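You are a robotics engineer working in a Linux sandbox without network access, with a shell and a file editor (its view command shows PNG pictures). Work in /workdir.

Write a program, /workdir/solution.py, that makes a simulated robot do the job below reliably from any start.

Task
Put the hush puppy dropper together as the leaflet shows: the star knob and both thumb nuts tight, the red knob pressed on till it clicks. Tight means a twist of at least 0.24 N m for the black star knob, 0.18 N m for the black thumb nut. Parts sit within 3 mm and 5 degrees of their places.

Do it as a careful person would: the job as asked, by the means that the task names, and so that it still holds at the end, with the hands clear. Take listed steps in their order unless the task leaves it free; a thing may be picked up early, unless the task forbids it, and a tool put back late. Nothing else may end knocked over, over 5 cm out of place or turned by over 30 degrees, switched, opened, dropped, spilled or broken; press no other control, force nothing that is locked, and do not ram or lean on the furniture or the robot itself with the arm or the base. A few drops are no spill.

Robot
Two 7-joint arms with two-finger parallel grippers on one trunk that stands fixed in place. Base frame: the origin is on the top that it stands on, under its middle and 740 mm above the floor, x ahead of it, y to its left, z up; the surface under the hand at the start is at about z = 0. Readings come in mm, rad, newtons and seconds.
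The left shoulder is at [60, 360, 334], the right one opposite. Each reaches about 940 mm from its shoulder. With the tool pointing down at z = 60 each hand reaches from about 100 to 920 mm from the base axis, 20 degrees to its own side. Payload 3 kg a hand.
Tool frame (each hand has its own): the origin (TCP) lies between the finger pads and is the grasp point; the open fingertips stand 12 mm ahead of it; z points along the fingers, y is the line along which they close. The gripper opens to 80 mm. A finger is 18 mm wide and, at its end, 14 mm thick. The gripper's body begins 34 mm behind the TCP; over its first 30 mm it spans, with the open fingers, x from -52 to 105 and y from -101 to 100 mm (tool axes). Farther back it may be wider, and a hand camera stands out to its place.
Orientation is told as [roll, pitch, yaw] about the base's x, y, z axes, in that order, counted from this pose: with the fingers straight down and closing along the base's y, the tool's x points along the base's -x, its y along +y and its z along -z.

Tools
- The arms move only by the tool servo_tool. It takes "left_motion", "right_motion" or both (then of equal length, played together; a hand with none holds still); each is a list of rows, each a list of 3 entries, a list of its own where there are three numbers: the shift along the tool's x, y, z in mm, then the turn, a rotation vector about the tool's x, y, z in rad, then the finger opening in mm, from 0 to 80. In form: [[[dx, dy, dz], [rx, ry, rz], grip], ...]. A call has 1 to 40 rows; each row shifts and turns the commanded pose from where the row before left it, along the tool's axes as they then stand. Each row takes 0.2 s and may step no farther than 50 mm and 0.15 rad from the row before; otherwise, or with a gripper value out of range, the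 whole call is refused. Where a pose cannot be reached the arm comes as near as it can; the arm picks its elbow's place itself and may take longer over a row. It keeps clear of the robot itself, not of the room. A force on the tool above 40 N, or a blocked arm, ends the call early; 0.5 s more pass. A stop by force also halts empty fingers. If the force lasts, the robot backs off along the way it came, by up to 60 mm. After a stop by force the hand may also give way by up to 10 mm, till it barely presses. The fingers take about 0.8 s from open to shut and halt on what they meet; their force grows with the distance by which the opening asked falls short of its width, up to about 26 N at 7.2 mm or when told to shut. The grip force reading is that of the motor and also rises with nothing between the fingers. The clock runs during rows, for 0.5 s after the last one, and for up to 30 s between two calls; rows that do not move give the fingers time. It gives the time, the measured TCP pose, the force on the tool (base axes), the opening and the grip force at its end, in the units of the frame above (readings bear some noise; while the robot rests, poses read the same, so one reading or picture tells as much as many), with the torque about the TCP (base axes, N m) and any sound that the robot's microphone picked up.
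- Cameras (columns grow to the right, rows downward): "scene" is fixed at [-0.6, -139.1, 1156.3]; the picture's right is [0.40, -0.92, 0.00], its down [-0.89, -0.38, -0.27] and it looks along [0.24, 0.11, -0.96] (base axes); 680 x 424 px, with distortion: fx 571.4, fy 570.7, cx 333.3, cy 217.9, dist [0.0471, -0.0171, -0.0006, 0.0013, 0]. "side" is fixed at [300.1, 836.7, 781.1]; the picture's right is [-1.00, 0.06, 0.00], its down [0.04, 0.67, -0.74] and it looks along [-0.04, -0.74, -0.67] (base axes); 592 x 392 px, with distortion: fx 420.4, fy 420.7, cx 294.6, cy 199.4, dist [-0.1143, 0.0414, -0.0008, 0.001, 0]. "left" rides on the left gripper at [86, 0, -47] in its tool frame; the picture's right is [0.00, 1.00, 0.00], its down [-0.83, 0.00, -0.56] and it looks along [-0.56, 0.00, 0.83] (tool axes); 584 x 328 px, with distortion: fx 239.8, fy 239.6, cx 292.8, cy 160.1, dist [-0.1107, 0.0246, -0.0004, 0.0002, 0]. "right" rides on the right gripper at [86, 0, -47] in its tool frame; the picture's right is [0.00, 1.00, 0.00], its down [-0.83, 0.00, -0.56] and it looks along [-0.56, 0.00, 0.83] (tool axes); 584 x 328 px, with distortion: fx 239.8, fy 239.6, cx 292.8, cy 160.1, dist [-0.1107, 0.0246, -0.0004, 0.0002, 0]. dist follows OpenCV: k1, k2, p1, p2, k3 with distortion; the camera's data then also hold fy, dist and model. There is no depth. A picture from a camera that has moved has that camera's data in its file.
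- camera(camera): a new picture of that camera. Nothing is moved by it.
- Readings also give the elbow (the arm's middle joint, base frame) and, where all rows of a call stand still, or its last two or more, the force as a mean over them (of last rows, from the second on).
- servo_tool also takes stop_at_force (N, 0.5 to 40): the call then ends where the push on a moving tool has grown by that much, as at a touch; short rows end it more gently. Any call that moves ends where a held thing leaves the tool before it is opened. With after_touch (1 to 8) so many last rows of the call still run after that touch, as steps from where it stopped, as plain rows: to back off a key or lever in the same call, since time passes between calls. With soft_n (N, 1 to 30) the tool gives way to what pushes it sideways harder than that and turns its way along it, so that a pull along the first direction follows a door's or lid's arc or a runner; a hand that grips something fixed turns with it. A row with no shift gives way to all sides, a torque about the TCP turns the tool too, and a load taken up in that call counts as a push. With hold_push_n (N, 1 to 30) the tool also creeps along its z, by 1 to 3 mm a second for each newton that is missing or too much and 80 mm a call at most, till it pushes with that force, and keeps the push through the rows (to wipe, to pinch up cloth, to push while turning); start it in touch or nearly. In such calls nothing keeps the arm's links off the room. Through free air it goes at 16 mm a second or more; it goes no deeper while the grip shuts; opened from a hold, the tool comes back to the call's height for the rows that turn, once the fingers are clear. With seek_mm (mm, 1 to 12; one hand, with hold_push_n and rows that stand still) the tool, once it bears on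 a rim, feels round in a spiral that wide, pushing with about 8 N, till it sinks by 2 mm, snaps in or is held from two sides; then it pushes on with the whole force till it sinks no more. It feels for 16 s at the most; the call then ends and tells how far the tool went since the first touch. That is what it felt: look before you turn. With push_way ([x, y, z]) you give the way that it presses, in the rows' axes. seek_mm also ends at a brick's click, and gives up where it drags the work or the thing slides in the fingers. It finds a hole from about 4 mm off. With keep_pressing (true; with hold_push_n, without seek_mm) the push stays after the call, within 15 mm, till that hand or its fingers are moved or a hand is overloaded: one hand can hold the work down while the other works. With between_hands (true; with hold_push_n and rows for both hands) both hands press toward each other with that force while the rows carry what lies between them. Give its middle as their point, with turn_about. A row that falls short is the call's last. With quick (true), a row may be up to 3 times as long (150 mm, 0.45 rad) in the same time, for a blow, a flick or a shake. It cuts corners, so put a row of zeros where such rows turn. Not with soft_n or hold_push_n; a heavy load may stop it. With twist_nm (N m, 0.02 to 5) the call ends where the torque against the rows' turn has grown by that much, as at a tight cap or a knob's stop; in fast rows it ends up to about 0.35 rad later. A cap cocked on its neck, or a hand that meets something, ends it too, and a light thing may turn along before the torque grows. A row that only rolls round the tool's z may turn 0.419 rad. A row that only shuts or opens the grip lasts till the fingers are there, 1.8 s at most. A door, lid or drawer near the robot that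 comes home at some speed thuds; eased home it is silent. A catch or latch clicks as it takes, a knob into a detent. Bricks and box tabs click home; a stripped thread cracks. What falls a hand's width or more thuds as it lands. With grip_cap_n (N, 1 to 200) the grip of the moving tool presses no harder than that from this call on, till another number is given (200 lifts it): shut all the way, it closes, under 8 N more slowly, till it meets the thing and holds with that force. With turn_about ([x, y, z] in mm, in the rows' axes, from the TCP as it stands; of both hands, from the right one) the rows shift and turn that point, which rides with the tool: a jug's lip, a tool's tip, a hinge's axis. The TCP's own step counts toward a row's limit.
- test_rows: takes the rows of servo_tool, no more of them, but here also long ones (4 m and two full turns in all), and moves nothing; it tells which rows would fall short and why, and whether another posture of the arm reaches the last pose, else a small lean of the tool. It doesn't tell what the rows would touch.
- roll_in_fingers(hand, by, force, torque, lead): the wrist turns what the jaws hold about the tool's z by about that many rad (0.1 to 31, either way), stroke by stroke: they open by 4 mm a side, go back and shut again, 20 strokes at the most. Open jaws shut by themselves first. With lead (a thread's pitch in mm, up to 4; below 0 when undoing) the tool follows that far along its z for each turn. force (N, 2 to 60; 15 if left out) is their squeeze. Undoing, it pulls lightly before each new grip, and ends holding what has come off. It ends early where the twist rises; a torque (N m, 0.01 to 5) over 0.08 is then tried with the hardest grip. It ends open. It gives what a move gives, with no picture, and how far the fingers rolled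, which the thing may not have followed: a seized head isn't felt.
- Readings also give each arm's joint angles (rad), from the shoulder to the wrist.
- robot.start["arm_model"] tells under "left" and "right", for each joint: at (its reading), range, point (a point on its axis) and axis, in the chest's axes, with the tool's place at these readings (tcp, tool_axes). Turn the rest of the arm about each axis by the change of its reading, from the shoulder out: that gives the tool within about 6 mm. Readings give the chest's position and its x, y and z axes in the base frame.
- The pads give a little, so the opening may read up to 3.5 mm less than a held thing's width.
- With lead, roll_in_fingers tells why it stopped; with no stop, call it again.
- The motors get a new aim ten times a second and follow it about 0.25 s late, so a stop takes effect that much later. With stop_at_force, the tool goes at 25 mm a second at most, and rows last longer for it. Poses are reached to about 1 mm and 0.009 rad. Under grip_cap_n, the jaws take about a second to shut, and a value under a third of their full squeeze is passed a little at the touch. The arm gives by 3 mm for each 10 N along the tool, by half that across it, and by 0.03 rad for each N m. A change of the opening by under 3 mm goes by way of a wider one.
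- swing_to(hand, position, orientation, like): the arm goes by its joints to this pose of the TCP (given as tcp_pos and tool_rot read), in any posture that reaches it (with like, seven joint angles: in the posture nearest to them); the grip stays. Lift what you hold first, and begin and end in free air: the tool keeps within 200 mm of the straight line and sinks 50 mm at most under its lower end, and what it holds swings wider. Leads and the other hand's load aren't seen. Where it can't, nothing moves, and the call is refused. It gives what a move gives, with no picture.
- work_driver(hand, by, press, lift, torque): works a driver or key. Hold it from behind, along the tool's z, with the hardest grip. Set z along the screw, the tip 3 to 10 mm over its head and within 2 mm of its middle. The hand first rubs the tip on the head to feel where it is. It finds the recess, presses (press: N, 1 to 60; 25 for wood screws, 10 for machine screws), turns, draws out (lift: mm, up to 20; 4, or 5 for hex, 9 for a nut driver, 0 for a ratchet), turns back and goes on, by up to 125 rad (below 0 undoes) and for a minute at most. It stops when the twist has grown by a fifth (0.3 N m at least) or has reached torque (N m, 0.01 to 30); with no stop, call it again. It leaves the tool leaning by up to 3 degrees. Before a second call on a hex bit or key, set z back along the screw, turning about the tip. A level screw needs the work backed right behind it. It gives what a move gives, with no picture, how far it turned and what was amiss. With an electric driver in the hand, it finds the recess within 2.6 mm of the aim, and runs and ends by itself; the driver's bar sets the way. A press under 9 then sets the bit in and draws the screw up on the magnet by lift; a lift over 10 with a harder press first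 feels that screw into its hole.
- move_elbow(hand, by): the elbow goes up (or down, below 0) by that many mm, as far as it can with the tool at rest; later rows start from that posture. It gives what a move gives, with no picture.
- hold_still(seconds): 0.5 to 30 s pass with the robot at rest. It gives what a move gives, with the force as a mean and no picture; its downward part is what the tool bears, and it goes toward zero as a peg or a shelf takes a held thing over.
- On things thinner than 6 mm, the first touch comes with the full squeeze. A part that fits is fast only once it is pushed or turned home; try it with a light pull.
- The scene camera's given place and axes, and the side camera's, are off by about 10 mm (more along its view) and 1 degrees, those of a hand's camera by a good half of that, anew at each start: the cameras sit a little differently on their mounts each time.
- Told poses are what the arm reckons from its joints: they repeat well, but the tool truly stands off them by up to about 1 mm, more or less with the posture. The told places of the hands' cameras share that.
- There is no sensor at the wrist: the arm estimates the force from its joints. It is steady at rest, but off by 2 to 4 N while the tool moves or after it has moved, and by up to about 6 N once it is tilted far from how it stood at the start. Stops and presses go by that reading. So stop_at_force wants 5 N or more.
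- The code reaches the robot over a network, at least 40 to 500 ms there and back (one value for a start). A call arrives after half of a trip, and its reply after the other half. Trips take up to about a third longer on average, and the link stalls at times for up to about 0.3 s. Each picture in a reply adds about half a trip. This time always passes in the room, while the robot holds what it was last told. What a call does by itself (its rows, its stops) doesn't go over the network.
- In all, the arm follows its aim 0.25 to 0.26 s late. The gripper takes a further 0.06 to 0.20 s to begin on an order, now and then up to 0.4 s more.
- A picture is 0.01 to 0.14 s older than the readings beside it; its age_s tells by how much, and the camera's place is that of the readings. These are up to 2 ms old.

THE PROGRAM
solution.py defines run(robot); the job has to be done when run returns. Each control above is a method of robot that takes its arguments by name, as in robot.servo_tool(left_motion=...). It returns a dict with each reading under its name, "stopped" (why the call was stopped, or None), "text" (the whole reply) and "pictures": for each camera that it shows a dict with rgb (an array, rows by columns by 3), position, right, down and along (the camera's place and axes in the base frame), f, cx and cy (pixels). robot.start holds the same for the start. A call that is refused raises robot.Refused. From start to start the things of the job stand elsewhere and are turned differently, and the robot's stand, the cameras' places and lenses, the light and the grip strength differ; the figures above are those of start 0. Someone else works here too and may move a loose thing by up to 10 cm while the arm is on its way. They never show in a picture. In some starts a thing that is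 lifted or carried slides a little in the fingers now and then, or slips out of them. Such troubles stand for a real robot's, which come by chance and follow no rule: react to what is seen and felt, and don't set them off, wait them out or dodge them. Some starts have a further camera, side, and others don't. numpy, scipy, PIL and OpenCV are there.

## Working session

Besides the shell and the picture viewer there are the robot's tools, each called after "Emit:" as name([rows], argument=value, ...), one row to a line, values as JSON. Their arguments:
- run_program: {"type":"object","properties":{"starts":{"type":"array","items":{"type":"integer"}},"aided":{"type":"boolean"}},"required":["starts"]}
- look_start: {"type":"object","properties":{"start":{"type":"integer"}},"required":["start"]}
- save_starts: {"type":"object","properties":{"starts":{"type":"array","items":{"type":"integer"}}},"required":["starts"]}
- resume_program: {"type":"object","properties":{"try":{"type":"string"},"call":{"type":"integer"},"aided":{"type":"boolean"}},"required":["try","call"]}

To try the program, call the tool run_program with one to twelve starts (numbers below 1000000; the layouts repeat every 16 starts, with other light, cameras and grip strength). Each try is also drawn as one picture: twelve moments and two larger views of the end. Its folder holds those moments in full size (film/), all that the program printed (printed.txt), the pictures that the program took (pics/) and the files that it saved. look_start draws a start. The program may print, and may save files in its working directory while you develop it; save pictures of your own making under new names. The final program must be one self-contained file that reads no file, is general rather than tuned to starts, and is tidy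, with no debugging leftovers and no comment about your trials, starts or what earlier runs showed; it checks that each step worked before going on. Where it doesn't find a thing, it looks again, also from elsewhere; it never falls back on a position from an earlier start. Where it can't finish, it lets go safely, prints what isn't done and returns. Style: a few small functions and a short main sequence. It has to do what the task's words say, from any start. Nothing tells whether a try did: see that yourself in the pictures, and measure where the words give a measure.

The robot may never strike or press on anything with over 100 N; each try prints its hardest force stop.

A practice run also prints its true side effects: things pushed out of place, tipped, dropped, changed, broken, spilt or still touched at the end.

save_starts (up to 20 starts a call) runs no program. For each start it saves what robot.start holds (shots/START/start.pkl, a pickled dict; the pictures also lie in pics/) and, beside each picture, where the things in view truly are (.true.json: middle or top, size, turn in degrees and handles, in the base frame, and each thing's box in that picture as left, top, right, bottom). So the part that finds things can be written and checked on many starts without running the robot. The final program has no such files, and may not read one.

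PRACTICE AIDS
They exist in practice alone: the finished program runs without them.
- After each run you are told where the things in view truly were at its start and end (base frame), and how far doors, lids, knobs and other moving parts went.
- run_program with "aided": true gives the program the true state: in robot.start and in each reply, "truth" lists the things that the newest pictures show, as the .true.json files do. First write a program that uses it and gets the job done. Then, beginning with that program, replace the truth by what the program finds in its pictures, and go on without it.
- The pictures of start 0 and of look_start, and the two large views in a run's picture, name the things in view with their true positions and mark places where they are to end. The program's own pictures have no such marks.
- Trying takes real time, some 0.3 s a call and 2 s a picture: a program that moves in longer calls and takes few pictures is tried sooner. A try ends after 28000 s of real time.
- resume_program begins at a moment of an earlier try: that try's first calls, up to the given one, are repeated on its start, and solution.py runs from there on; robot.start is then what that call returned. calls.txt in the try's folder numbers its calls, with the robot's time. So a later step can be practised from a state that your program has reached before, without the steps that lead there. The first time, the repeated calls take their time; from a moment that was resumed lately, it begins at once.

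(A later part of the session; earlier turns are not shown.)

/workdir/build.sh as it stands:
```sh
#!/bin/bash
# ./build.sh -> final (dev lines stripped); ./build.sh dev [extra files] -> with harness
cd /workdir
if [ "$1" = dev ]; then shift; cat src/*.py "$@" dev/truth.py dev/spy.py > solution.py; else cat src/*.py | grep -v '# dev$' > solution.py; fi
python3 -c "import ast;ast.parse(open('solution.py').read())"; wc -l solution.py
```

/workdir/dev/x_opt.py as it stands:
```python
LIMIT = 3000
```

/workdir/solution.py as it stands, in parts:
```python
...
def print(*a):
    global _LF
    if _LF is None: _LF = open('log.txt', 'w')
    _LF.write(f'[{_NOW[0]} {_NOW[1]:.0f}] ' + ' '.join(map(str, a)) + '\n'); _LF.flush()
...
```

```bash
cd /workdir && export OMP_NUM_THREADS=1 OPENBLAS_NUM_THREADS=1; (timeout 400 python3 -u dev/fake.py 015_start{2,8} > /tmp/a1 2>&1 & timeout 400 python3 -u dev/fake.py 007_start5 020_start4 > /tmp/a2 2>&1; wait); cut -c1-400 /tmp/a1 /tmp/a2; cat dev/fake.py
```

```text
015_start2
   sim 566 cpu 91 edge -497
015_start8
   sim 554 cpu 65 edge -500
007_start5
   sim 581 cpu 126 edge -498
020_start4
   make room thumb nut [318.3  100.75   9.59]
   choose spring left total 16.7 STAGED fitter right 1.2 tilt 90 world 2 [ 0. 14. 16.]
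   choose spring right total 11.9 STAGED fitter right 1.2 tilt 75 world 15 [ 0. -9. 29.]
   sim 717 cpu 146 edge -493
# kinematic end-to-end test without pictures: fake.py RUNS
NOMAIN=1
exec(open('/workdir/dev/plan.py').read())
class Fake:
    class Refused(Exception): pass
    def __init__(s,w): s.w=w; s.A={a.side:a for a in w.arms}; s.t=0; s.worst=[]
    def put(s,h,P,g=None,q=None):
        a=s.A[h]; q=a.postures(P[None])[0] if q is None else [q]; r={f'{h}_tcp_pos':P[:3,3],f'{h}_tool_rot':Rotation.from_matrix((P@DOWN)[:3,:3]).as_euler('xyz'),f'{h}_joint angles':q[0],'stopped':None,'text':''}
        if g is not None: r[f'{h}_gripper_width']=max(g,a.hold.width if a.hold else 0)
        return r
    def servo_tool(s,**k):
        h='left' if 'left_motion' in k else 'right'; a=s.A[h]; P=a.pose; W=[P]
        for d,r,g in k[h+'_motion']:
            assert norm(d)<=50 and (norm(r)<=.15 or abs(r[2])<=.419 and norm(r[:2])==0); P=P@shift(d)@turn(r); W.append(P)
        s.t+=.2*len(W)+.9; Q=a.track(np.array(W)[None],a.joints)[0]; s.check(a,W,Q); return s.put(h,P,g,Q[-1])
    def check(s,a,W,Q):
        W=np.array(W)[1:]; Q=Q[1:]; st=s.w.planner.strain(a,Q); e=a.elbow_edge(Q).min(); sp=a.spare_angles(Q).min(0); err=norm((a.chain(Q)[0]-W)[:,:3,3],axis=1).max()
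        s.edge=min(getattr(s,'edge',0),e)
        if st.max()>=BLOCKED or sp.min()<.101 or err>3: s.worst.append(f"strain {a.side} {W[st.argmax(),:3,3].round()} {st.max():.0f} edge {e:.0f} q{sp.argmin()+1} {sp.min():.2f} err {err:.0f}")
    def swing_to(s,hand,position,orientation,like):
        P=frame(Rotation.from_euler('xyz',orientation).as_matrix(),position)@DOWN; s.t+=2.5; a=s.A[hand]; Q=np.linspace(a.joints,like,15); W=a.chain(Q)[0]; s.check(a,W,Q)
        if (d:=np.ptp(W[:,:3,3],axis=0)).max()>60: s.worst.append(f"swing strays {d.round()}")
        return s.put(hand,P,None,np.array(like))
    def test_rows(s,**k): assert len(list(k.values())[0])<=40; return {'text':'every row is in reach'}
def fakeshop(run):
    w=shop(run); f=Fake(w)
    for a in w.arms: a.robot=f; a.look=lambda:None
    w.look_round=lambda *a:[None]; Arm.measure_load=w.measure_assembly=lambda *a:None
    def inspect(arm,step,part,hi=0): 
        seats=w.seat(step)@spins(part.kind); part.pose=seats[norm(seats-part.pose,axis=(1,2)).argmin()]; return True
    w.measure_loose=lambda part,*a:part; w.inspect=inspect; w.tighten=w.square_up=w.press_home=lambda *a:True
    feel=Arm.feel
    return w,f
settle=lambda part,*a:part; fit0=fit; likeness=lambda *a:1; versus=lambda p:''
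Arm.feel=lambda s,goal,force=6:bool(s.follow([shift((4 if force==5 else 3)*Z)@goal if s.load else goal],25))
def show(*a):
    t=' '.join(map(str,a))
    if t.startswith('choose') and float(a[3].split()[1])>7 or t.startswith('cruise') and float(a[3])>3 or t.startswith(("Setback","A view","make room")): builtins.print('  ',t[:150])
if __name__=='__main__' and 'NOFAKE' not in globals():
  for run in sys.argv[1:]:
    w,f=fakeshop(run); T=time.time(); print=show; builtins.print(run)
    for a in w.arms: a.readings.update(f.put(a.side,view_pose(*SURVEY[a.side][-1]) if a.side=='right' else PARKS['left']))
    for step in STEPS:
        TRIES=5
        try: w.assemble(step)
        except Setback as e:
            builtins.print('   FAILED',step.kind); w.room.seated.append(Part(step.kind,w.seat(step)))
            if any(a.load for a in w.arms):
                for a in w.arms: a.load=a.hold=None
            else: w.room.loose.remove(next(p for p in w.room.loose if p.kind==step.kind))
        if f.worst: builtins.print('  ',step.kind,f.worst[:2]); f.worst=[]
    builtins.print('   sim %.0f cpu %.0f edge %.0f'%(f.t,time.time()-T,f.edge))
```

```bash
cd /workdir && ./build.sh dev dev/x_opt.py && cp -r src dev/old/src_027 && python3 -c "
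import importlib.util as u; s=u.spec_from_file_location('s','solution.py'); m=u.module_from_spec(s); s.loader.exec_module(m); print('ok')" && df -h /workdir | tail -1
```

```text
2028 solution.py
ok
/dev/vda        252G  5.9G   76G   8% /
```

Emit:
run_program(starts=[58,63,65,68,66,71,72,76,78,80], aided=true)

```text
start 58: the program ran to its end; ended at 2123 s after 1303 calls; force stops 0; side effects: none; picture: runs/027_start58/film.png
truly, at the start (base frame, mm): dropper stand middle [354.0, 209.0, 59.0], turned -91.0 degrees; white drip cup middle [182.0, -57.0, 13.0], turned 88.0 degrees; hopper arm middle [125.0, 196.0, 22.0], turned 118.0 degrees; white nozzle middle [110.0, -115.0, 28.0], turned -179.0 degrees; red sealing ring middle [360.0, -30.0, 19.0], turned -90.0 degrees; batter hopper middle [346.0, 438.0, 60.0], turned 52.0 degrees; valve plunger middle [445.0, 50.0, 72.0], turned -90.0 degrees; valve spring middle [252.0, 26.0, 24.0], turned 113.0 degrees; teal bridge middle [310.0, -35.0, 21.0], turned -90.0 degrees; black star knob middle [145.0, 13.0, 14.0], turned 49.0 degrees; black thumb nut middle [310.0, 80.0, 15.0], turned -105.0 degrees; black thumb nut middle [261.0, -132.0, 15.0], turned 26.0 degrees; red lift knob middle [378.0, -238.0, 19.0], turned 24.0 degrees; dropper leaflet middle [618.0, -66.0, 133.0], turned -91.0 degrees; blue napkin middle [480.0, -393.0, 25.0], its own corners [[474.0, -431.0, 5.0], [546.0, -448.0, 11.0], [532.0, -432.0, 34.0], [450.0, -332.0, 5.0]], 23% lying open; white linen tray middle [400.0, -412.0, 13.0], turned 0.0 degrees
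truly, at the end (base frame, mm): dropper stand middle [354.0, 209.0, 59.0], turned -91.0 degrees; white drip cup middle [319.0, 210.0, 29.0], turned -111.0 degrees; hopper arm middle [368.0, 209.0, 110.0], turned -92.0 degrees; white nozzle middle [320.0, 209.0, 98.0], turned 138.0 degrees; red sealing ring middle [319.0, 210.0, 114.0], turned -25.0 degrees; batter hopper middle [319.0, 209.0, 168.0], turned 88.0 degrees; valve plunger middle [319.0, 210.0, 168.0], turned -73.0 degrees; valve spring middle [318.0, 210.0, 180.0], turned -129.0 degrees; teal bridge middle [320.0, 210.0, 202.0], turned -92.0 degrees; black star knob middle [424.0, 207.0, 118.0], turned -83.0 degrees; black thumb nut middle [317.0, 140.0, 214.0], turned -78.0 degrees; black thumb nut middle [321.0, 278.0, 214.0], turned -37.0 degrees; red lift knob middle [319.0, 210.0, 239.0], turned -64.0 degrees; red napkin middle [296.0, -390.0, 26.0], its own corners [[309.0, -397.0, 14.0], [371.0, -443.0, 14.0], [275.0, -378.0, 43.0], [189.0, -328.0, 1.0]], 30% lying open; yellow t-shirt middle [311.0, 808.0, 41.0], its own corners (two of the hem, then the upper outer ends) [[231.0, 820.0, 6.0], [315.0, 835.0, 5.0], [332.0, 707.0, 5.0], [257.0, 884.0, 6.0]], the middle of its top edge [394.0, 739.0, 6.0], 16% lying open; white linen tray middle [400.0, -412.0, 13.0], turned 0.0 degrees

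start 63: the program ran to its end; ended at 1730 s after 1224 calls; force stops 0; side effects: none; picture: runs/027_start63/film.png
truly, at the start (base frame, mm): dropper stand middle [380.0, -13.0, 59.0], turned -83.0 degrees; white drip cup middle [377.0, -426.0, 13.0], turned -28.0 degrees; hopper arm middle [199.0, 159.0, 30.0], turned 68.0 degrees; white nozzle middle [226.0, -460.0, 27.0], turned 135.0 degrees; red sealing ring middle [360.0, -230.0, 19.0], turned -90.0 degrees; batter hopper middle [315.0, 324.0, 60.0], turned -12.0 degrees; valve plunger middle [445.0, -150.0, 72.0], turned -90.0 degrees; valve spring middle [246.0, -285.0, 24.0], turned 89.0 degrees; teal bridge middle [310.0, -235.0, 21.0], turned -90.0 degrees; black star knob middle [168.0, 37.0, 14.0], turned 153.0 degrees; black thumb nut middle [157.0, -230.0, 7.0], turned 34.0 degrees; black thumb nut middle [373.0, -297.0, 15.0], turned 24.0 degrees; red lift knob middle [153.0, -74.0, 19.0], turned -178.0 degrees; dropper leaflet middle [606.0, -262.0, 133.0], turned -93.0 degrees; blue napkin middle [480.0, -593.0, 24.0], its own corners [[474.0, -631.0, 5.0], [546.0, -648.0, 10.0], [532.0, -632.0, 34.0], [450.0, -532.0, 5.0]], 23% lying open; red napkin middle [296.0, -590.0, 25.0], its own corners [[309.0, -597.0, 14.0], [372.0, -643.0, 14.0], [277.0, -578.0, 40.0], [187.0, -529.0, 1.0]], 31% lying open
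truly, at the end (base frame, mm): dropper stand middle [380.0, -14.0, 59.0], turned -84.0 degrees; white drip cup middle [346.0, -17.0, 29.0], turned 100.0 degrees; hopper arm middle [394.0, -12.0, 110.0], turned -84.0 degrees; white nozzle middle [345.0, -16.0, 98.0], turned -18.0 degrees; red sealing ring middle [345.0, -16.0, 115.0], turned -67.0 degrees; batter hopper middle [346.0, -17.0, 169.0], turned -83.0 degrees; valve plunger middle [345.0, -17.0, 168.0], turned 173.0 degrees; valve spring middle [344.0, -16.0, 180.0], turned 81.0 degrees; teal bridge middle [345.0, -17.0, 202.0], turned -83.0 degrees; black star knob middle [450.0, -6.0, 118.0], turned 49.0 degrees; black thumb nut middle [354.0, -86.0, 214.0], turned -29.0 degrees; black thumb nut middle [337.0, 51.0, 214.0], turned 8.0 degrees; red lift knob middle [345.0, -17.0, 239.0], turned -140.0 degrees; yellow t-shirt middle [311.0, 608.0, 41.0], its own corners (two of the hem, then the upper outer ends) [[230.0, 620.0, 6.0], [315.0, 635.0, 5.0], [332.0, 508.0, 5.0], [257.0, 684.0, 6.0]], the middle of its top edge [394.0, 540.0, 6.0], 16% lying open; blue laundry basket middle [400.0, 600.0, 35.0], turned -90.0 degrees; green t-shirt middle [501.0, 585.0, 42.0], its own corners (two of the hem, then the upper outer ends) [[528.0, 541.0, 5.0], [491.0, 580.0, 5.0], [528.0, 696.0, 5.0], [535.0, 615.0, 5.0]], the middle of its top edge [513.0, 608.0, 75.0], 16% lying open

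start 65: the program ran to its end; ended at 1885 s after 1230 calls; force stops 0; side effects: none; picture: runs/027_start65/film.png
truly, at the start (base frame, mm): dropper stand middle [380.0, 215.0, 59.0], turned -90.0 degrees; white drip cup middle [435.0, -115.0, 21.0], turned -90.0 degrees; hopper arm middle [254.0, 387.0, 30.0], turned -98.0 degrees; white nozzle middle [247.0, 86.0, 36.0], turned 138.0 degrees; red sealing ring middle [360.0, -30.0, 19.0], turned -90.0 degrees; batter hopper middle [284.0, 622.0, 45.0], turned -5.0 degrees; valve plunger middle [445.0, 50.0, 72.0], turned -90.0 degrees; valve spring middle [414.0, -236.0, 16.0], turned -62.0 degrees; teal bridge middle [310.0, -35.0, 21.0], turned -90.0 degrees; black star knob middle [210.0, 171.0, 14.0], turned 152.0 degrees; black thumb nut middle [226.0, -220.0, 7.0], turned -117.0 degrees; black thumb nut middle [364.0, -167.0, 11.0], turned -16.0 degrees; red lift knob middle [173.0, -137.0, 19.0], turned -164.0 degrees; dropper leaflet middle [609.0, -62.0, 133.0], turned -91.0 degrees; yellow parts board middle [357.0, 452.0, 4.0], turned -82.0 degrees; yellow peg board middle [350.0, -35.0, 14.0], turned -90.0 degrees
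truly, at the end (base frame, mm): dropper stand middle [380.0, 215.0, 59.0], turned -90.0 degrees; white drip cup middle [345.0, 215.0, 29.0], turned -30.0 degrees; hopper arm middle [395.0, 214.0, 110.0], turned -89.0 degrees; white nozzle middle [346.0, 213.0, 98.0], turned -165.0 degrees; red sealing ring middle [345.0, 213.0, 114.0], turned -95.0 degrees; batter hopper middle [346.0, 214.0, 168.0], turned 91.0 degrees; valve plunger middle [346.0, 214.0, 168.0], turned -99.0 degrees; valve spring middle [346.0, 213.0, 180.0], turned 177.0 degrees; teal bridge middle [347.0, 214.0, 202.0], turned -89.0 degrees; black star knob middle [450.0, 215.0, 118.0], turned 145.0 degrees; black thumb nut middle [347.0, 145.0, 214.0], turned 132.0 degrees; black thumb nut middle [345.0, 283.0, 214.0], turned -156.0 degrees; red lift knob middle [346.0, 214.0, 239.0], turned -44.0 degrees; red napkin middle [296.0, -390.0, 26.0], its own corners [[309.0, -397.0, 14.0], [371.0, -443.0, 14.0], [275.0, -378.0, 43.0], [189.0, -328.0, 1.0]], 30% lying open; yellow t-shirt middle [312.0, 810.0, 41.0], its own corners (two of the hem, then the upper outer ends) [[231.0, 823.0, 6.0], [315.0, 837.0, 5.0], [331.0, 710.0, 5.0], [257.0, 888.0, 6.0]], the middle of its top edge [395.0, 742.0, 6.0], 16% lying open; white linen tray middle [400.0, -412.0, 13.0], turned 0.0 degrees

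start 68: the program ran to its end; ended at 2987 s after 1951 calls; force stops 0; side effects: none; picture: runs/027_start68/film.png
truly, at the start (base frame, mm): dropper stand middle [380.0, 200.0, 59.0], turned -90.0 degrees; white drip cup middle [392.0, -104.0, 21.0], turned 13.0 degrees; hopper arm middle [417.0, 371.0, 30.0], turned -114.0 degrees; white nozzle middle [211.0, 165.0, 28.0], turned 144.0 degrees; red sealing ring middle [360.0, -30.0, 19.0], turned -90.0 degrees; batter hopper middle [375.0, 556.0, 60.0], turned 143.0 degrees; valve plunger middle [445.0, 50.0, 72.0], turned -90.0 degrees; valve spring middle [461.0, -188.0, 9.0], turned 3.0 degrees; teal bridge middle [310.0, -35.0, 21.0], turned -90.0 degrees; black star knob middle [329.0, -210.0, 14.0], turned -47.0 degrees; black thumb nut middle [143.0, 232.0, 7.0], turned -73.0 degrees; black thumb nut middle [318.0, 100.0, 10.0], turned -124.0 degrees; red lift knob middle [140.0, 79.0, 19.0], turned -49.0 degrees; dropper leaflet middle [600.0, -65.0, 133.0], turned -90.0 degrees; yellow parts board middle [401.0, 437.0, 4.0], turned -87.0 degrees; yellow peg board middle [350.0, -35.0, 14.0], turned -90.0 degrees
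truly, at the end (base frame, mm): dropper stand middle [381.0, 201.0, 59.0], turned -89.0 degrees; white drip cup middle [345.0, 200.0, 29.0], turned -169.0 degrees; hopper arm middle [395.0, 201.0, 110.0], turned -90.0 degrees; white nozzle middle [346.0, 201.0, 98.0], turned 121.0 degrees; red sealing ring middle [347.0, 202.0, 115.0], turned 35.0 degrees; batter hopper middle [346.0, 202.0, 168.0], turned 89.0 degrees; valve plunger middle [346.0, 202.0, 168.0], turned -102.0 degrees; valve spring middle [346.0, 202.0, 180.0], turned -112.0 degrees; teal bridge middle [346.0, 202.0, 202.0], turned -90.0 degrees; black star knob middle [451.0, 201.0, 118.0], turned -70.0 degrees; black thumb nut middle [345.0, 133.0, 214.0], turned -79.0 degrees; black thumb nut middle [347.0, 271.0, 214.0], turned -115.0 degrees; red lift knob middle [346.0, 202.0, 239.0], turned -136.0 degrees; red napkin middle [296.0, -390.0, 26.0], its own corners [[309.0, -397.0, 14.0], [371.0, -443.0, 14.0], [275.0, -378.0, 43.0], [189.0, -328.0, 1.0]], 30% lying open; yellow t-shirt middle [311.0, 808.0, 41.0], its own corners (two of the hem, then the upper outer ends) [[231.0, 820.0, 6.0], [315.0, 835.0, 5.0], [332.0, 707.0, 5.0], [257.0, 884.0, 6.0]], the middle of its top edge [394.0, 739.0, 6.0], 16% lying open; white linen tray middle [400.0, -412.0, 13.0], turned 0.0 degrees

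start 66: the program ran to its end; ended at 1644 s after 1176 calls; force stops 0; side effects: none; picture: runs/027_start66/film.png
truly, at the start (base frame, mm): dropper stand middle [353.0, 196.0, 59.0], turned -92.0 degrees; white drip cup middle [100.0, 21.0, 13.0], turned -44.0 degrees; hopper arm middle [351.0, 353.0, 30.0], turned 77.0 degrees; white nozzle middle [242.0, -128.0, 36.0], turned 171.0 degrees; red sealing ring middle [360.0, -30.0, 19.0], turned -90.0 degrees; batter hopper middle [380.0, 556.0, 60.0], turned -27.0 degrees; valve plunger middle [445.0, 50.0, 72.0], turned -90.0 degrees; valve spring middle [399.0, -130.0, 24.0], turned -115.0 degrees; teal bridge middle [310.0, -35.0, 21.0], turned -90.0 degrees; black star knob middle [302.0, -224.0, 14.0], turned -174.0 degrees; black thumb nut middle [184.0, 156.0, 7.0], turned 52.0 degrees; black thumb nut middle [234.0, -215.0, 7.0], turned -111.0 degrees; red lift knob middle [462.0, -241.0, 19.0], turned 105.0 degrees; blue napkin middle [480.0, -393.0, 25.0], its own corners [[474.0, -431.0, 5.0], [546.0, -448.0, 11.0], [532.0, -432.0, 34.0], [450.0, -332.0, 5.0]], 23% lying open; dropper leaflet middle [609.0, -48.0, 133.0], turned -87.0 degrees; white linen tray middle [400.0, -412.0, 13.0], turned 0.0 degrees
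truly, at the end (base frame, mm): dropper stand middle [354.0, 197.0, 59.0], turned -91.0 degrees; white drip cup middle [318.0, 199.0, 29.0], turned 140.0 degrees; hopper arm middle [368.0, 197.0, 110.0], turned -91.0 degrees; white nozzle middle [319.0, 198.0, 98.0], turned 114.0 degrees; red sealing ring middle [320.0, 199.0, 114.0], turned 24.0 degrees; batter hopper middle [319.0, 198.0, 168.0], turned -91.0 degrees; valve plunger middle [319.0, 198.0, 168.0], turned -86.0 degrees; valve spring middle [319.0, 198.0, 180.0], turned -21.0 degrees; teal bridge middle [319.0, 199.0, 202.0], turned -91.0 degrees; black star knob middle [424.0, 196.0, 118.0], turned 142.0 degrees; black thumb nut middle [319.0, 129.0, 214.0], turned 165.0 degrees; black thumb nut middle [320.0, 267.0, 214.0], turned 160.0 degrees; red lift knob middle [319.0, 198.0, 239.0], turned -65.0 degrees; red napkin middle [296.0, -390.0, 26.0], its own corners [[309.0, -397.0, 14.0], [371.0, -443.0, 14.0], [275.0, -378.0, 43.0], [189.0, -328.0, 1.0]], 30% lying open; yellow t-shirt middle [311.0, 808.0, 41.0], its own corners (two of the hem, then the upper outer ends) [[231.0, 820.0, 6.0], [315.0, 835.0, 5.0], [332.0, 707.0, 5.0], [257.0, 884.0, 6.0]], the middle of its top edge [394.0, 739.0, 6.0], 16% lying open; white linen tray middle [400.0, -412.0, 13.0], turned 0.0 degrees

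start 71: the program ran to its end; ended at 1780 s after 1163 calls; force stops 0; side effects: none; picture: runs/027_start71/film.png
truly, at the start (base frame, mm): dropper stand middle [314.0, 201.0, 59.0], turned 68.0 degrees; white drip cup middle [196.0, 2.0, 17.0], turned -2.0 degrees; hopper arm middle [309.0, 375.0, 30.0], turned -90.0 degrees; white nozzle middle [451.0, -58.0, 36.0], turned 31.0 degrees; red sealing ring middle [360.0, -30.0, 19.0], turned -90.0 degrees; batter hopper middle [408.0, 538.0, 60.0], turned -93.0 degrees; valve plunger middle [445.0, 50.0, 72.0], turned -90.0 degrees; valve spring middle [361.0, -81.0, 24.0], turned -164.0 degrees; teal bridge middle [310.0, -35.0, 21.0], turned -90.0 degrees; black star knob middle [163.0, 124.0, 14.0], turned -154.0 degrees; black thumb nut middle [379.0, -198.0, 7.0], turned -120.0 degrees; black thumb nut middle [276.0, -214.0, 7.0], turned -29.0 degrees; red lift knob middle [180.0, -211.0, 19.0], turned 152.0 degrees; dropper leaflet middle [613.0, -13.0, 133.0], turned -93.0 degrees; yellow parts board middle [350.0, 435.0, 4.0], turned -90.0 degrees; blue napkin middle [480.0, -393.0, 25.0], its own corners [[474.0, -431.0, 5.0], [546.0, -448.0, 11.0], [532.0, -432.0, 34.0], [450.0, -332.0, 5.0]], 23% lying open
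truly, at the end (base frame, mm): dropper stand middle [313.0, 201.0, 59.0], turned 68.0 degrees; white drip cup middle [346.0, 188.0, 29.0], turned -78.0 degrees; hopper arm middle [300.0, 207.0, 110.0], turned 69.0 degrees; white nozzle middle [347.0, 189.0, 98.0], turned 173.0 degrees; red sealing ring middle [348.0, 189.0, 115.0], turned -69.0 degrees; batter hopper middle [347.0, 189.0, 169.0], turned -111.0 degrees; valve plunger middle [346.0, 189.0, 168.0], turned -124.0 degrees; valve spring middle [348.0, 189.0, 180.0], turned 158.0 degrees; teal bridge middle [347.0, 189.0, 202.0], turned -111.0 degrees; black star knob middle [248.0, 226.0, 118.0], turned -158.0 degrees; black thumb nut middle [372.0, 253.0, 214.0], turned -161.0 degrees; black thumb nut middle [321.0, 125.0, 214.0], turned 87.0 degrees; red lift knob middle [346.0, 189.0, 239.0], turned 96.0 degrees; red napkin middle [296.0, -390.0, 26.0], its own corners [[309.0, -397.0, 14.0], [371.0, -443.0, 14.0], [275.0, -378.0, 43.0], [189.0, -328.0, 1.0]], 30% lying open; yellow t-shirt middle [311.0, 808.0, 41.0], its own corners (two of the hem, then the upper outer ends) [[231.0, 820.0, 6.0], [315.0, 835.0, 5.0], [332.0, 707.0, 5.0], [257.0, 884.0, 6.0]], the middle of its top edge [394.0, 739.0, 6.0], 16% lying open; white linen tray middle [400.0, -412.0, 13.0], turned 0.0 degrees

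start 72: the program ran to its end; ended at 2216 s after 1426 calls; force stops 0; side effects: none; picture: runs/027_start72/film.png
truly, at the start (base frame, mm): dropper stand middle [180.0, 103.0, 59.0], turned 91.0 degrees; white drip cup middle [331.0, -314.0, 13.0], turned 112.0 degrees; hopper arm middle [312.0, 275.0, 30.0], turned 78.0 degrees; white nozzle middle [405.0, 107.0, 28.0], turned -22.0 degrees; red sealing ring middle [360.0, -130.0, 19.0], turned -90.0 degrees; batter hopper middle [371.0, 456.0, 60.0], turned -163.0 degrees; valve plunger middle [445.0, -50.0, 72.0], turned -90.0 degrees; valve spring middle [455.0, 40.0, 16.0], turned 115.0 degrees; teal bridge middle [310.0, -135.0, 21.0], turned -90.0 degrees; black star knob middle [249.0, -92.0, 22.0], turned 20.0 degrees; black thumb nut middle [147.0, -100.0, 7.0], turned 115.0 degrees; black thumb nut middle [189.0, -196.0, 7.0], turned 176.0 degrees; red lift knob middle [122.0, -210.0, 19.0], turned -40.0 degrees; dropper leaflet middle [601.0, -144.0, 133.0], turned -92.0 degrees; yellow peg board middle [350.0, -135.0, 14.0], turned -90.0 degrees; blue napkin middle [480.0, -493.0, 25.0], its own corners [[474.0, -531.0, 5.0], [546.0, -548.0, 11.0], [532.0, -532.0, 34.0], [450.0, -432.0, 5.0]], 23% lying open
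truly, at the end (base frame, mm): dropper stand middle [180.0, 103.0, 59.0], turned 91.0 degrees; white drip cup middle [215.0, 105.0, 29.0], turned 53.0 degrees; hopper arm middle [166.0, 104.0, 110.0], turned 92.0 degrees; white nozzle middle [215.0, 107.0, 98.0], turned 134.0 degrees; red sealing ring middle [215.0, 107.0, 114.0], turned -95.0 degrees; batter hopper middle [215.0, 106.0, 168.0], turned 92.0 degrees; valve plunger middle [215.0, 106.0, 168.0], turned 31.0 degrees; valve spring middle [216.0, 106.0, 180.0], turned -152.0 degrees; teal bridge middle [215.0, 105.0, 202.0], turned -88.0 degrees; black star knob middle [110.0, 101.0, 118.0], turned -33.0 degrees; black thumb nut middle [212.0, 175.0, 214.0], turned 101.0 degrees; black thumb nut middle [218.0, 37.0, 214.0], turned 46.0 degrees; red lift knob middle [215.0, 106.0, 239.0], turned -143.0 degrees; yellow t-shirt middle [311.0, 708.0, 41.0], its own corners (two of the hem, then the upper outer ends) [[231.0, 720.0, 6.0], [315.0, 735.0, 5.0], [332.0, 607.0, 5.0], [257.0, 784.0, 6.0]], the middle of its top edge [394.0, 639.0, 6.0], 16% lying open; red napkin middle [296.0, -490.0, 26.0], its own corners [[309.0, -497.0, 14.0], [371.0, -543.0, 14.0], [275.0, -478.0, 43.0], [189.0, -428.0, 1.0]], 30% lying open; blue laundry basket middle [400.0, 700.0, 35.0], turned -90.0 degrees

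start 76: the program ran to its end; ended at 2207 s after 1403 calls; force stops 0; side effects: none; picture: runs/027_start76/film.png
truly, at the start (base frame, mm): dropper stand middle [250.0, -7.0, 59.0], turned -103.0 degrees; white drip cup middle [374.0, -318.0, 21.0], turned -89.0 degrees; hopper arm middle [184.0, 187.0, 29.0], turned -26.0 degrees; white nozzle middle [546.0, 1.0, 28.0], turned -95.0 degrees; red sealing ring middle [360.0, -230.0, 19.0], turned -90.0 degrees; batter hopper middle [408.0, 335.0, 60.0], turned 164.0 degrees; valve plunger middle [445.0, -150.0, 72.0], turned -90.0 degrees; valve spring middle [449.0, 16.0, 16.0], turned 109.0 degrees; teal bridge middle [310.0, -235.0, 21.0], turned -90.0 degrees; black star knob middle [184.0, -135.0, 14.0], turned -12.0 degrees; black thumb nut middle [352.0, -441.0, 7.0], turned 132.0 degrees; black thumb nut middle [444.0, -457.0, 7.0], turned 18.0 degrees; red lift knob middle [262.0, -398.0, 19.0], turned -110.0 degrees; blue napkin middle [480.0, -592.0, 25.0], its own corners [[474.0, -630.0, 5.0], [546.0, -647.0, 11.0], [532.0, -631.0, 34.0], [450.0, -532.0, 5.0]], 23% lying open; dropper leaflet middle [600.0, -265.0, 133.0], turned -90.0 degrees; white linen tray middle [400.0, -612.0, 13.0], turned 0.0 degrees
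truly, at the end (base frame, mm): dropper stand middle [250.0, -7.0, 59.0], turned -103.0 degrees; white drip cup middle [216.0, 1.0, 29.0], turned 63.0 degrees; hopper arm middle [264.0, -11.0, 110.0], turned -103.0 degrees; white nozzle middle [216.0, 0.0, 98.0], turned -178.0 degrees; red sealing ring middle [216.0, 0.0, 115.0], turned 1.0 degrees; batter hopper middle [217.0, 0.0, 169.0], turned -103.0 degrees; valve plunger middle [216.0, 0.0, 168.0], turned -11.0 degrees; valve spring middle [216.0, 1.0, 180.0], turned -124.0 degrees; teal bridge middle [217.0, 1.0, 202.0], turned -103.0 degrees; black star knob middle [318.0, -22.0, 118.0], turned 37.0 degrees; black thumb nut middle [232.0, 67.0, 214.0], turned 52.0 degrees; black thumb nut middle [201.0, -67.0, 214.0], turned -135.0 degrees; red lift knob middle [217.0, 0.0, 239.0], turned -111.0 degrees; yellow t-shirt middle [311.0, 608.0, 41.0], its own corners (two of the hem, then the upper outer ends) [[230.0, 620.0, 6.0], [315.0, 635.0, 5.0], [332.0, 508.0, 5.0], [257.0, 684.0, 6.0]], the middle of its top edge [394.0, 540.0, 6.0], 16% lying open; blue laundry basket middle [400.0, 600.0, 35.0], turned -90.0 degrees; green t-shirt middle [501.0, 585.0, 42.0], its own corners (two of the hem, then the upper outer ends) [[528.0, 541.0, 5.0], [491.0, 580.0, 5.0], [528.0, 696.0, 5.0], [535.0, 615.0, 5.0]], the middle of its top edge [513.0, 608.0, 75.0], 16% lying open

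start 78: the program ran to its end; ended at 1665 s after 1239 calls; force stops 0; side effects: none; picture: runs/027_start78/film.png
truly, at the start (base frame, mm): dropper stand middle [375.0, 204.0, 59.0], turned -101.0 degrees; white drip cup middle [336.0, -185.0, 17.0], turned 73.0 degrees; hopper arm middle [309.0, 375.0, 30.0], turned -90.0 degrees; white nozzle middle [364.0, -107.0, 36.0], turned -178.0 degrees; red sealing ring middle [360.0, -30.0, 19.0], turned -90.0 degrees; batter hopper middle [397.0, 558.0, 60.0], turned 14.0 degrees; valve plunger middle [445.0, 50.0, 72.0], turned -90.0 degrees; valve spring middle [170.0, 82.0, 16.0], turned 98.0 degrees; teal bridge middle [310.0, -35.0, 21.0], turned -90.0 degrees; black star knob middle [228.0, 127.0, 14.0], turned -118.0 degrees; black thumb nut middle [208.0, 274.0, 7.0], turned -146.0 degrees; black thumb nut middle [417.0, -176.0, 7.0], turned 41.0 degrees; red lift knob middle [218.0, -218.0, 19.0], turned 152.0 degrees; dropper leaflet middle [611.0, -47.0, 133.0], turned -89.0 degrees; yellow peg board middle [350.0, -35.0, 14.0], turned -90.0 degrees; blue napkin middle [480.0, -392.0, 25.0], its own corners [[474.0, -430.0, 5.0], [546.0, -447.0, 11.0], [532.0, -431.0, 34.0], [450.0, -332.0, 5.0]], 23% lying open
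truly, at the end (base frame, mm): dropper stand middle [375.0, 203.0, 59.0], turned -101.0 degrees; white drip cup middle [341.0, 211.0, 29.0], turned 151.0 degrees; hopper arm middle [389.0, 202.0, 110.0], turned -102.0 degrees; white nozzle middle [342.0, 212.0, 98.0], turned 166.0 degrees; red sealing ring middle [342.0, 213.0, 115.0], turned -12.0 degrees; batter hopper middle [342.0, 212.0, 169.0], turned 79.0 degrees; valve plunger middle [342.0, 212.0, 168.0], turned -13.0 degrees; valve spring middle [343.0, 211.0, 180.0], turned 39.0 degrees; teal bridge middle [341.0, 213.0, 202.0], turned -101.0 degrees; black star knob middle [444.0, 190.0, 118.0], turned -33.0 degrees; black thumb nut middle [329.0, 144.0, 214.0], turned -178.0 degrees; black thumb nut middle [355.0, 280.0, 214.0], turned 48.0 degrees; red lift knob middle [342.0, 212.0, 239.0], turned 84.0 degrees; red napkin middle [296.0, -389.0, 26.0], its own corners [[309.0, -397.0, 14.0], [371.0, -443.0, 14.0], [275.0, -377.0, 43.0], [189.0, -328.0, 1.0]], 30% lying open; yellow t-shirt middle [311.0, 808.0, 41.0], its own corners (two of the hem, then the upper outer ends) [[230.0, 820.0, 6.0], [315.0, 835.0, 5.0], [332.0, 708.0, 5.0], [257.0, 884.0, 6.0]], the middle of its top edge [394.0, 740.0, 6.0], 16% lying open; white linen tray middle [400.0, -412.0, 13.0], turned 0.0 degrees

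start 80: the program ran to its end; ended at 1915 s after 1368 calls; force stops 0; side effects: none; picture: runs/027_start80/film.png
truly, at the start (base frame, mm): dropper stand middle [303.0, 36.0, 59.0], turned -86.0 degrees; white drip cup middle [392.0, -373.0, 13.0], turned 107.0 degrees; hopper arm middle [162.0, 221.0, 30.0], turned 103.0 degrees; white nozzle middle [158.0, 84.0, 28.0], turned -17.0 degrees; red sealing ring middle [310.0, -180.0, 19.0], turned -90.0 degrees; batter hopper middle [314.0, 395.0, 60.0], turned -160.0 degrees; valve plunger middle [395.0, -100.0, 72.0], turned -90.0 degrees; valve spring middle [293.0, -77.0, 24.0], turned 102.0 degrees; teal bridge middle [260.0, -185.0, 21.0], turned -90.0 degrees; black star knob middle [309.0, -259.0, 22.0], turned -107.0 degrees; black thumb nut middle [88.0, 94.0, 7.0], turned -156.0 degrees; black thumb nut middle [369.0, -197.0, 15.0], turned 98.0 degrees; red lift knob middle [84.0, -188.0, 19.0], turned -142.0 degrees; dropper leaflet middle [567.0, -206.0, 133.0], turned -89.0 degrees; blue napkin middle [430.0, -542.0, 25.0], its own corners [[424.0, -580.0, 5.0], [496.0, -597.0, 11.0], [482.0, -582.0, 34.0], [400.0, -482.0, 5.0]], 23% lying open; yellow peg board middle [300.0, -185.0, 14.0], turned -90.0 degrees
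truly, at the end (base frame, mm): dropper stand middle [303.0, 36.0, 59.0], turned -86.0 degrees; white drip cup middle [268.0, 34.0, 29.0], turned -179.0 degrees; hopper arm middle [317.0, 37.0, 110.0], turned -86.0 degrees; white nozzle middle [268.0, 34.0, 98.0], turned -42.0 degrees; red sealing ring middle [268.0, 34.0, 114.0], turned 48.0 degrees; batter hopper middle [268.0, 34.0, 168.0], turned 94.0 degrees; valve plunger middle [268.0, 34.0, 168.0], turned 170.0 degrees; valve spring middle [267.0, 34.0, 180.0], turned 153.0 degrees; teal bridge middle [268.0, 34.0, 202.0], turned -85.0 degrees; black star knob middle [373.0, 41.0, 118.0], turned 84.0 degrees; black thumb nut middle [274.0, -35.0, 214.0], turned 146.0 degrees; black thumb nut middle [263.0, 103.0, 214.0], turned -117.0 degrees; red lift knob middle [268.0, 34.0, 239.0], turned 148.0 degrees; yellow t-shirt middle [261.0, 658.0, 41.0], its own corners (two of the hem, then the upper outer ends) [[180.0, 670.0, 6.0], [265.0, 685.0, 5.0], [282.0, 558.0, 5.0], [207.0, 734.0, 6.0]], the middle of its top edge [344.0, 589.0, 6.0], 16% lying open; blue laundry basket middle [350.0, 650.0, 35.0], turned -90.0 degrees; green t-shirt middle [451.0, 635.0, 42.0], its own corners (two of the hem, then the upper outer ends) [[478.0, 591.0, 5.0], [441.0, 630.0, 5.0], [478.0, 746.0, 5.0], [485.0, 665.0, 5.0]], the middle of its top edge [463.0, 658.0, 75.0], 16% lying open
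```

```bash
cd /workdir && dev/S 027 | cut -c1-170 | head -150
```

```text
58:[395 674] nozzle: the nozzle slipped out of the fingers
58:[1298 2111] The dropper is assembled.
63:[1219 1716] The dropper is assembled.
65:[249 401] star knob: the fingers missed the star knob
65:[1225 1873] The dropper is assembled.
66:[1170 1633] The dropper is assembled.
68:[253 372] star knob: the star knob slipped out of the fingers
68:[675 1032] ring: the ring slipped out of the fingers
68:[1182 1825] spring: the spring does not go in
68:[1245 1938] spring: the spring slipped out of the fingers
68:[1398 2189] spring: the fingers met something on their way to the spring
68:[1946 2975] The dropper is assembled.
71:[1158 1768] The dropper is assembled.
72:[414 645] nozzle: the nozzle slipped out of the fingers
72:[1420 2204] The dropper is assembled.
76:[278 423] star knob: the fingers missed the star knob
76:[572 877] nozzle: the nozzle slipped out of the fingers
76:[1398 2195] The dropper is assembled.
78:[190 268] arm: the arm is out of reach
78:[1233 1655] The dropper is assembled.
80:[410 584] nozzle: the fingers missed the nozzle
80:[527 733] ring: the ring slipped out of the fingers
80:[1363 1901] The dropper is assembled.
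```

```bash
cd /workdir && cat dev/S; cat dev/L; for r in runs/027_start*; do echo $r $(grep -c . $r/log.txt) $(tail -1 $r/log.txt); grep -h "MOVED\|NOTE\|REFUSED" $r/log.txt | cut -c1-140 | head -12; done
```

```text
#!/bin/bash
# dev/S NNN : setbacks of a batch
cd /workdir; grep -e Setback -e Stopped -e assembled -e "passed its limit" -e blocked -e Traceback -e "not parked" -e "left out" runs/$1_*/log.txt | sed "s/runs\/$1_start//; s/\/log.txt//; s/Setback with the //" | cut -c1-${2:-130}
#!/bin/bash
# dev/L RUN FROM [TO] [width] : compact log of steps
sed -n "/===== $2 /,/===== ${3:-99} /p" /workdir/runs/$1/log.txt | grep '^\[' | grep -v -e 'at grasp' -e '\] assembly' -e 'MOVED black th' -e 'as much as was' -e '\] hover' | sed 's/  */ /g; s/\[ /[/g; s/ \]/]/g' | cut -c1-${4:-150}
runs/027_start58 386 [1303 2123] END wall 3752 cpu 194 MB 307
[1265 2066] NOTE heard snap
runs/027_start63 373 [1224 1730] END wall 3352 cpu 173 MB 313
[1186 1679] NOTE heard snap
runs/027_start65 370 [1230 1885] END wall 3513 cpu 161 MB 301
[246 395] MOVED black star knob [210. 171.  14.] -> [214. 251.  14.] tilt 0 hand 89
[1195 1840] NOTE heard snap
runs/027_start66 360 [1175 1644] END wall 3182 cpu 139 MB 296
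[165 255] REFUSED swing_to it found no way there; nothing moved [352. 323. 194.]
[1158 1624] NOTE heard snap
runs/027_start68 537 [1951 2987] END wall 5178 cpu 412 MB 428
[253 372] MOVED black star knob [ 329. -210.   14.] -> [ 387. -240.   17.] tilt 178 hand 85
[254 374] MOVED black star knob [ 387. -240.   17.] -> [ 396. -242.   14.] tilt 180 hand 93
[1245 1938] NOTE heard thud
[1245 1938] MOVED valve spring [410.   5. 130.] -> [408.   6.  40.] tilt 25 hand 99
[1246 1939] MOVED valve spring [408.   6.  40.] -> [392. -22.  17.] tilt 90 hand 124
[1916 2945] NOTE heard snap
runs/027_start71 356 [1163 1780] END wall 3327 cpu 136 MB 317
[1146 1757] NOTE heard snap
runs/027_start72 438 [1425 2216] END wall 4071 cpu 159 MB 315
[414 645] MOVED white nozzle [405. 107.  28.] -> [296.  53.  27.] tilt 125 hand 141
[574 927] REFUSED swing_to it found no way there; nothing moved [236.  93. 223.]
[1387 2161] NOTE heard snap
runs/027_start76 409 [1403 2207] END wall 3833 cpu 164 MB 296
[275 417] MOVED black star knob [ 184. -135.   14.] -> [124. -84.  14.] tilt 0 hand 89
[571 876] MOVED white nozzle [203.  43. 181.] -> [215.   0. 100.] tilt 2 hand 92
[1093 1702] MOVED valve spring [216.   1. 185.] -> [216.   2. 180.] tilt 0 hand 85
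[1365 2151] NOTE heard snap
runs/027_start78 374 [1238 1665] END wall 3296 cpu 183 MB 311
[193 274] REFUSED swing_to it found no way there; nothing moved [316. 375. 187.]
[1221 1646] NOTE heard snap
runs/027_start80 400 [1368 1915] END wall 3578 cpu 232 MB 302
[407 578] MOVED white nozzle [158.  84.  28.] -> [113.   5.  28.] tilt 0 hand 108
[1351 1892] NOTE heard snap
```

```bash
cd /workdir && dev/L 027_start68 7 8 170 | grep -v cruise | head -120
```

```text
[1017 1551] ===== 7 spring
[1017 1551] choose spring left total 16.0 STAGED fitter right 1.3 tilt 90 world 0 [0. 14. 16.]
[1043 1591] seen spring 0.54 [-3.13 1.19 3.32] at [457.7 -204.8 9.5] lean 90.0 | err [-2.3 -0.7 0.5] tilt 90
[1043 1591] choose spring left total 15.6 STAGED fitter right 1.3 tilt 90 world 1 [0. 12. 16.]
[1059 1606] seen spring 0.55 [-0.71 0.26 0.02] at [458.5 -204.6 9.5] lean 90.0 | err [-3. -0.4 0.5] tilt 90
[1064 1615] gripped 32.0 40.3 [-0.9 -0.3 2.]
[1067 1618] load [0.02 -0.01 0.04] [-0.01 0.02 0.01] 0.43 -> 0.45 at [458.1 -204.4 59.2] lean 90.0 | err [-2.4 -0.2 0.2] tilt 90
[1067 1618] put down 9.797909616461151 [415. -131.5 18.] 89.99999999999999
[1075 1635] load [-1.67 -0. -0.72] [0.01 -11.06 -0.01] 0.06 -> 0.37 at [417.2 -130.9 68.6] lean 90.3 | err [-0.7 0.3 0.5] tilt 90
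[1079 1642] choose spring right total 5.8 direct fitter right 1.3 tilt 60 world 30 [0. 8. 32.]
[1105 1689] seen spring 0.51 [1.92 -0.18 0.05] at [415.7 -131.9 17.6] lean 90.0 | err [2.3 0.2 0.6] tilt 90
[1110 1697] gripped 17.5 40.0 [-2.5 0.4 2.6]
[1113 1700] load [-2.5 -0.05 2.58] [0.03 -10.83 -0.04] 0.13 -> 0.47 at [416.3 -130.3 61.2] lean 79.5 | err [-0. 2.5 -2.8] tilt 91
[1129 1719] load [0.01 -0.04 0.02] [0.02 0.01 -0.01] 0.46 -> 0.51 at [347.3 199.6 274.1] lean 0.4 | err [-2.8 0.5 2.3] tilt 170
[1129 1719] adjust stand 8 [0.35 -0.03 -0.] 0.50 at [346.2 199.9 -0.] lean 0.0 | err [0.1 -0. -0.5] tilt 0
[1129 1719] adjust stand 8 [-0.33 0.13 -0.33] 0.53 at [345.8 200.1 -0.3] lean 0.0 | err [-0.2 0.1 -0.8] tilt 0
[1129 1719] adjust plunger 1 [-0.04 0.12 -0.14] 0.61 at [348. 199.4 104.5] lean 0.1 | err [0.1 0.3 0.5] tilt 0
[1132 1724] felt [-0.11 0.55 70.34] [-2.5 0.8 3.3]
[1133 1733] STOP servo_tool stopped in row 5 (right hand): it sank and bears again, or is held from two sides; the commanded pose is now the measured one
[1133 1733] felt [2.09 -0.25 58.54] [-2.7 0.4 2.6]
[1145 1743] load [-0.02 -0.01 -0.01] [0. 0.01 -0.] 0.49 -> 0.55 at [350.2 199.5 273.] lean 1.1 | err [-3.5 0.4 1.2] tilt 172
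[1145 1743] adjust stand 8 [0.08 0.27 -0.] 0.48 at [345.9 200.3 -0.] lean 0.0 | err [-0.1 0.5 -0.5] tilt 0
[1145 1743] adjust stand 8 [-0.45 0.17 -0.33] 0.52 at [345.5 200.5 -0.3] lean 0.0 | err [-0.6 0.6 -0.8] tilt 0
[1145 1743] adjust plunger 1 [-0.03 0.11 -0.12] 0.60 at [347.5 200. 104.4] lean 0.2 | err [-0.3 -0.1 0.4] tilt 0
[1148 1748] felt [0.51 -0.06 70.29] [-2.5 0.8 3.5]
[1149 1758] STOP servo_tool stopped in row 5 (right hand): it sank and bears again, or is held from two sides; the commanded pose is now the measured one
[1149 1758] felt [-2.19 -1.76 58.09] [-4.4 1.6 2.5]
[1161 1768] load [-0.03 -0.02 -0.01] [0.01 -0.02 -0.] 0.50 -> 0.53 at [344.7 198.3 272.5] lean 1.1 | err [-3.1 1.1 1.7] tilt 172
[1161 1768] adjust stand 8 [0.1 -0.14 -0.] 0.52 at [345.6 200.4 -0.] lean 0.0 | err [-0.5 0.3 -0.5] tilt 0
[1161 1768] adjust stand 8 [-0.25 0.07 -0.24] 0.54 at [345.3 200.4 -0.2] lean 0.0 | err [-0.7 0.3 -0.7] tilt 0
[1161 1768] adjust plunger 1 [0.11 0.05 -0.04] 0.61 at [347.5 200. 104.4] lean 0.2 | err [0.6 -0.1 0.4] tilt 0
[1164 1774] felt [-2.22 0.14 58.25] [-3.8 1.7 3.]
[1165 1791] felt [0.08 -1.46 58.15] [-4.3 2.3 9.]
[1177 1801] load [0.05 -0.03 0.05] [0.01 0.01 -0.01] 0.50 -> 0.52 at [346.8 198.8 269.2] lean 0.4 | err [-3. 0.8 1.4] tilt 172
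[1177 1801] adjust stand 8 [0.6 -0.15 -0.] 0.52 at [345.9 200.3 -0.] lean 0.0 | err [-0.1 0.3 -0.5] tilt 0
[1177 1801] adjust stand 8 [-0.2 0.11 -0.22] 0.54 at [345.7 200.4 -0.2] lean 0.0 | err [-0.3 0.4 -0.7] tilt 0
[1177 1801] adjust plunger 1 [-0. 0.35 -0.08] 0.61 at [347.9 200.5 104.4] lean 0.4 | err [0. 0.1 0.4] tilt 0
[1180 1806] felt [1.88 -0.21 70.16] [-2.9 1. 4.3]
[1181 1823] felt [4.48 -0.21 70.36] [-3.9 2.4 10.5]
[1182 1825] Setback with the spring: the spring does not go in
[1182 1825] put down 100 [415.72 -131.88 17.56] 89.99999815660836
[1190 1843] load [0.01 -0.02 -0.01] [0. -0.03 0.] 0.50 -> 0.51 at [415.7 -132.1 67.4] lean 90.1 | err [0.3 1. -3.6] tilt 81
[1194 1851] choose spring right total 12.1 STAGED fitter right 1.3 tilt 75 world 15 [0. -9. 29.]
[1215 1885] seen spring 0.66 [-0.26 -1.9 1.59] at [419.1 -100.7 17.6] lean 90.0 | err [0.6 -0.8 0.6] tilt 90
[1215 1885] choose spring right total 12.0 STAGED fitter right 1.3 tilt 75 world 16 [0. -9. 29.]
[1232 1908] seen spring 0.66 [-0.02 -0.32 -0.] at [419.1 -101. 17.6] lean 90.0 | err [0.6 -1.1 0.6] tilt 90
[1237 1916] gripped 17.3 39.9 [-3.5 1.8 2.8]
[1240 1919] load [0. 0.07 -0.01] [-0.01 0.05 -0.01] 0.59 -> 0.63 at [419. -100.4 67.] lean 90.0 | err [0.6 -0.5 -0.] tilt 90
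[1240 1919] put down 4.815992397709893 [410. 0.73 10.48] 15.000000000000018
[1245 1938] NOTE heard thud
[1245 1938] MOVED valve spring [410. 5. 130.] -> [408. 6. 40.] tilt 25 hand 99
[1245 1938] Setback with the spring: the spring slipped out of the fingers
[1246 1939] MOVED valve spring [408. 6. 40.] -> [392. -22. 17.] tilt 90 hand 124
[1348 2100] found bridge 0.77 at [310.7 -35.2 15.1] lean 0.0 | err [0.7 -0.2 -0.9] tilt 0
[1348 2100] found red knob 0.80 at [140.1 79. 0.3] lean 0.0 | err [0.1 0. -0.1] tilt 0
[1348 2100] found thumb nut 0.87 at [143.4 232.7 -0.4] lean 0.0 | err [0.4 0.7 -0.4] tilt 0
[1348 2100] found thumb nut 0.85 at [365.3 -91.9 7.2] lean 0.0 | err [0.3 0.1 -0.8] tilt 0
[1348 2100] found spring 0.60 at [396.6 -5. 17.8] lean 90.0 | err [0.1 1.5 0.8] tilt 90
[1348 2100] choose spring right total 12.7 STAGED fitter right 1.2 tilt 75 world 15 [0. -9. 29.]
[1357 2128] seen spring 0.51 [-0.59 -4.67 -0.26] at [387.3 -41.4 17.6] lean 90.0 | err [-0.6 -3.8 0.6] tilt 90
[1357 2128] choose spring right total 16.1 STAGED fitter right 1.2 tilt 90 world 3 [0. -9. 27.]
[1378 2162] seen spring 0.67 [1.23 3.18 -0.] at [396.7 -6.3 17.6] lean 90.0 | err [0.7 0. 0.6] tilt 90
[1378 2162] choose spring right total 15.8 STAGED fitter right 1.2 tilt 90 world 3 [0. -9. 27.]
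[1394 2182] seen spring 0.67 [0.1 0.1 -0.06] at [396.8 -6.2 17.5] lean 90.0 | err [0.8 0.1 0.5] tilt 90
[1398 2189] Setback with the spring: the fingers met something on their way to the spring
[1400 2192] choose spring right total 16.2 STAGED fitter right 1.2 tilt 90 world 15 [0. 9. 16.]
[1421 2223] seen spring 0.54 [-0.51 0.83 0.1] at [387.9 -37.3 17.6] lean 90.0 | err [0.2 0.4 0.6] tilt 90
[1421 2223] choose spring right total 13.4 STAGED fitter right 1.2 tilt 75 world 15 [0. -9. 29.]
[1438 2255] seen spring 0.68 [0.41 -0.19 -0.05] at [388.6 -37.6 17.6] lean 90.0 | err [0.6 0.2 0.6] tilt 90
[1443 2263] gripped 17.4 40.0 [-0.9 1.4 3.8]
[1446 2266] load [0.24 -0.01 0.05] [0.03 2.58 0.1] 0.36 -> 0.56 at [388.6 -36.9 66.] lean 87.5 | err [0.5 0.8 -0.3] tilt 91
[1446 2266] put down 5.064159486412699 [410. 0.73 10.48] 15.000000000000018
[1454 2293] load [0.01 0.01 -0.] [0. -0.21 0.01] 0.69 -> 0.76 at [409.7 0.6 60.5] lean 15.1 | err [0.7 -0.1 1.1] tilt 163
[1458 2301] choose spring right total 1.3 direct fitter right 1.2 tilt 0 world 0 [0. 0. 32.]
[1479 2336] seen spring 0.85 [-0.7 -0.65 -0.04] at [409.1 -1.6 7.5] lean 0.0 | err [0.1 0.4 -0.3] tilt 180
[1484 2344] gripped 17.7 39.6 [-2.1 0.7 2.5]
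[1487 2347] load [-0.04 -0.05 -0.75] [0.02 0.18 0.] 0.64 -> 0.86 at [408.6 -2. 57.3] lean 0.2 | err [-0.4 0.1 -0.5] tilt 180
[1503 2364] load [-0.03 -0.01 -0.04] [0.01 -0.09 0.] 0.67 -> 0.75 at [348.3 199.7 272.8] lean 0.6 | err [-0.6 -0.4 0.] tilt 179
[1503 2364] adjust stand 8 [-0.16 -0.09 -0.] 0.58 at [345.6 200.3 0.] lean 0.0 | err [-0.5 -0.1 -0.5] tilt 0
[1503 2364] adjust stand 8 [-0.06 -0.03 -0.03] 0.58 at [345.5 200.3 -0.] lean 0.0 | err [-0.5 -0.1 -0.5] tilt 0
[1503 2364] adjust plunger 1 [-0.07 -0.38 -0.] 0.54 at [347.7 199.5 104.6] lean 0.2 | err [0.7 -0.2 0.6] tilt 0
[1506 2374] felt [-0.81 1.05 3.49] [-1.9 0.4 2.2]
[1506 2374] felt [-0.81 1.05 3.49] [-1.9 0.4 2.2]
[1519 2386] adjust stand 8 [-0.07 -0.04 -0.] 0.58 at [345.4 200.3 -0.] lean 0.0 | err [-0.6 -0.1 -0.5] tilt 0
[1519 2386] adjust stand 8 [-0.09 0. -0.2] 0.58 at [345.3 200.3 -0.2] lean 0.0 | err [-0.7 -0.1 -0.7] tilt 0
[1519 2386] adjust plunger 1 [-0.04 -0.01 -0.05] 0.56 at [347.5 199.4 104.3] lean 0.4 | err [0.5 -0.2 0.3] tilt 0
[1519 2386] seated spring [-0.4 1.37 -0.6] 0.62 at [347.1 201.1 163.7] lean 0.0 | err [0.1 0.1 -0.1] tilt 180
[1519 2386] ===== 8 bridge
```

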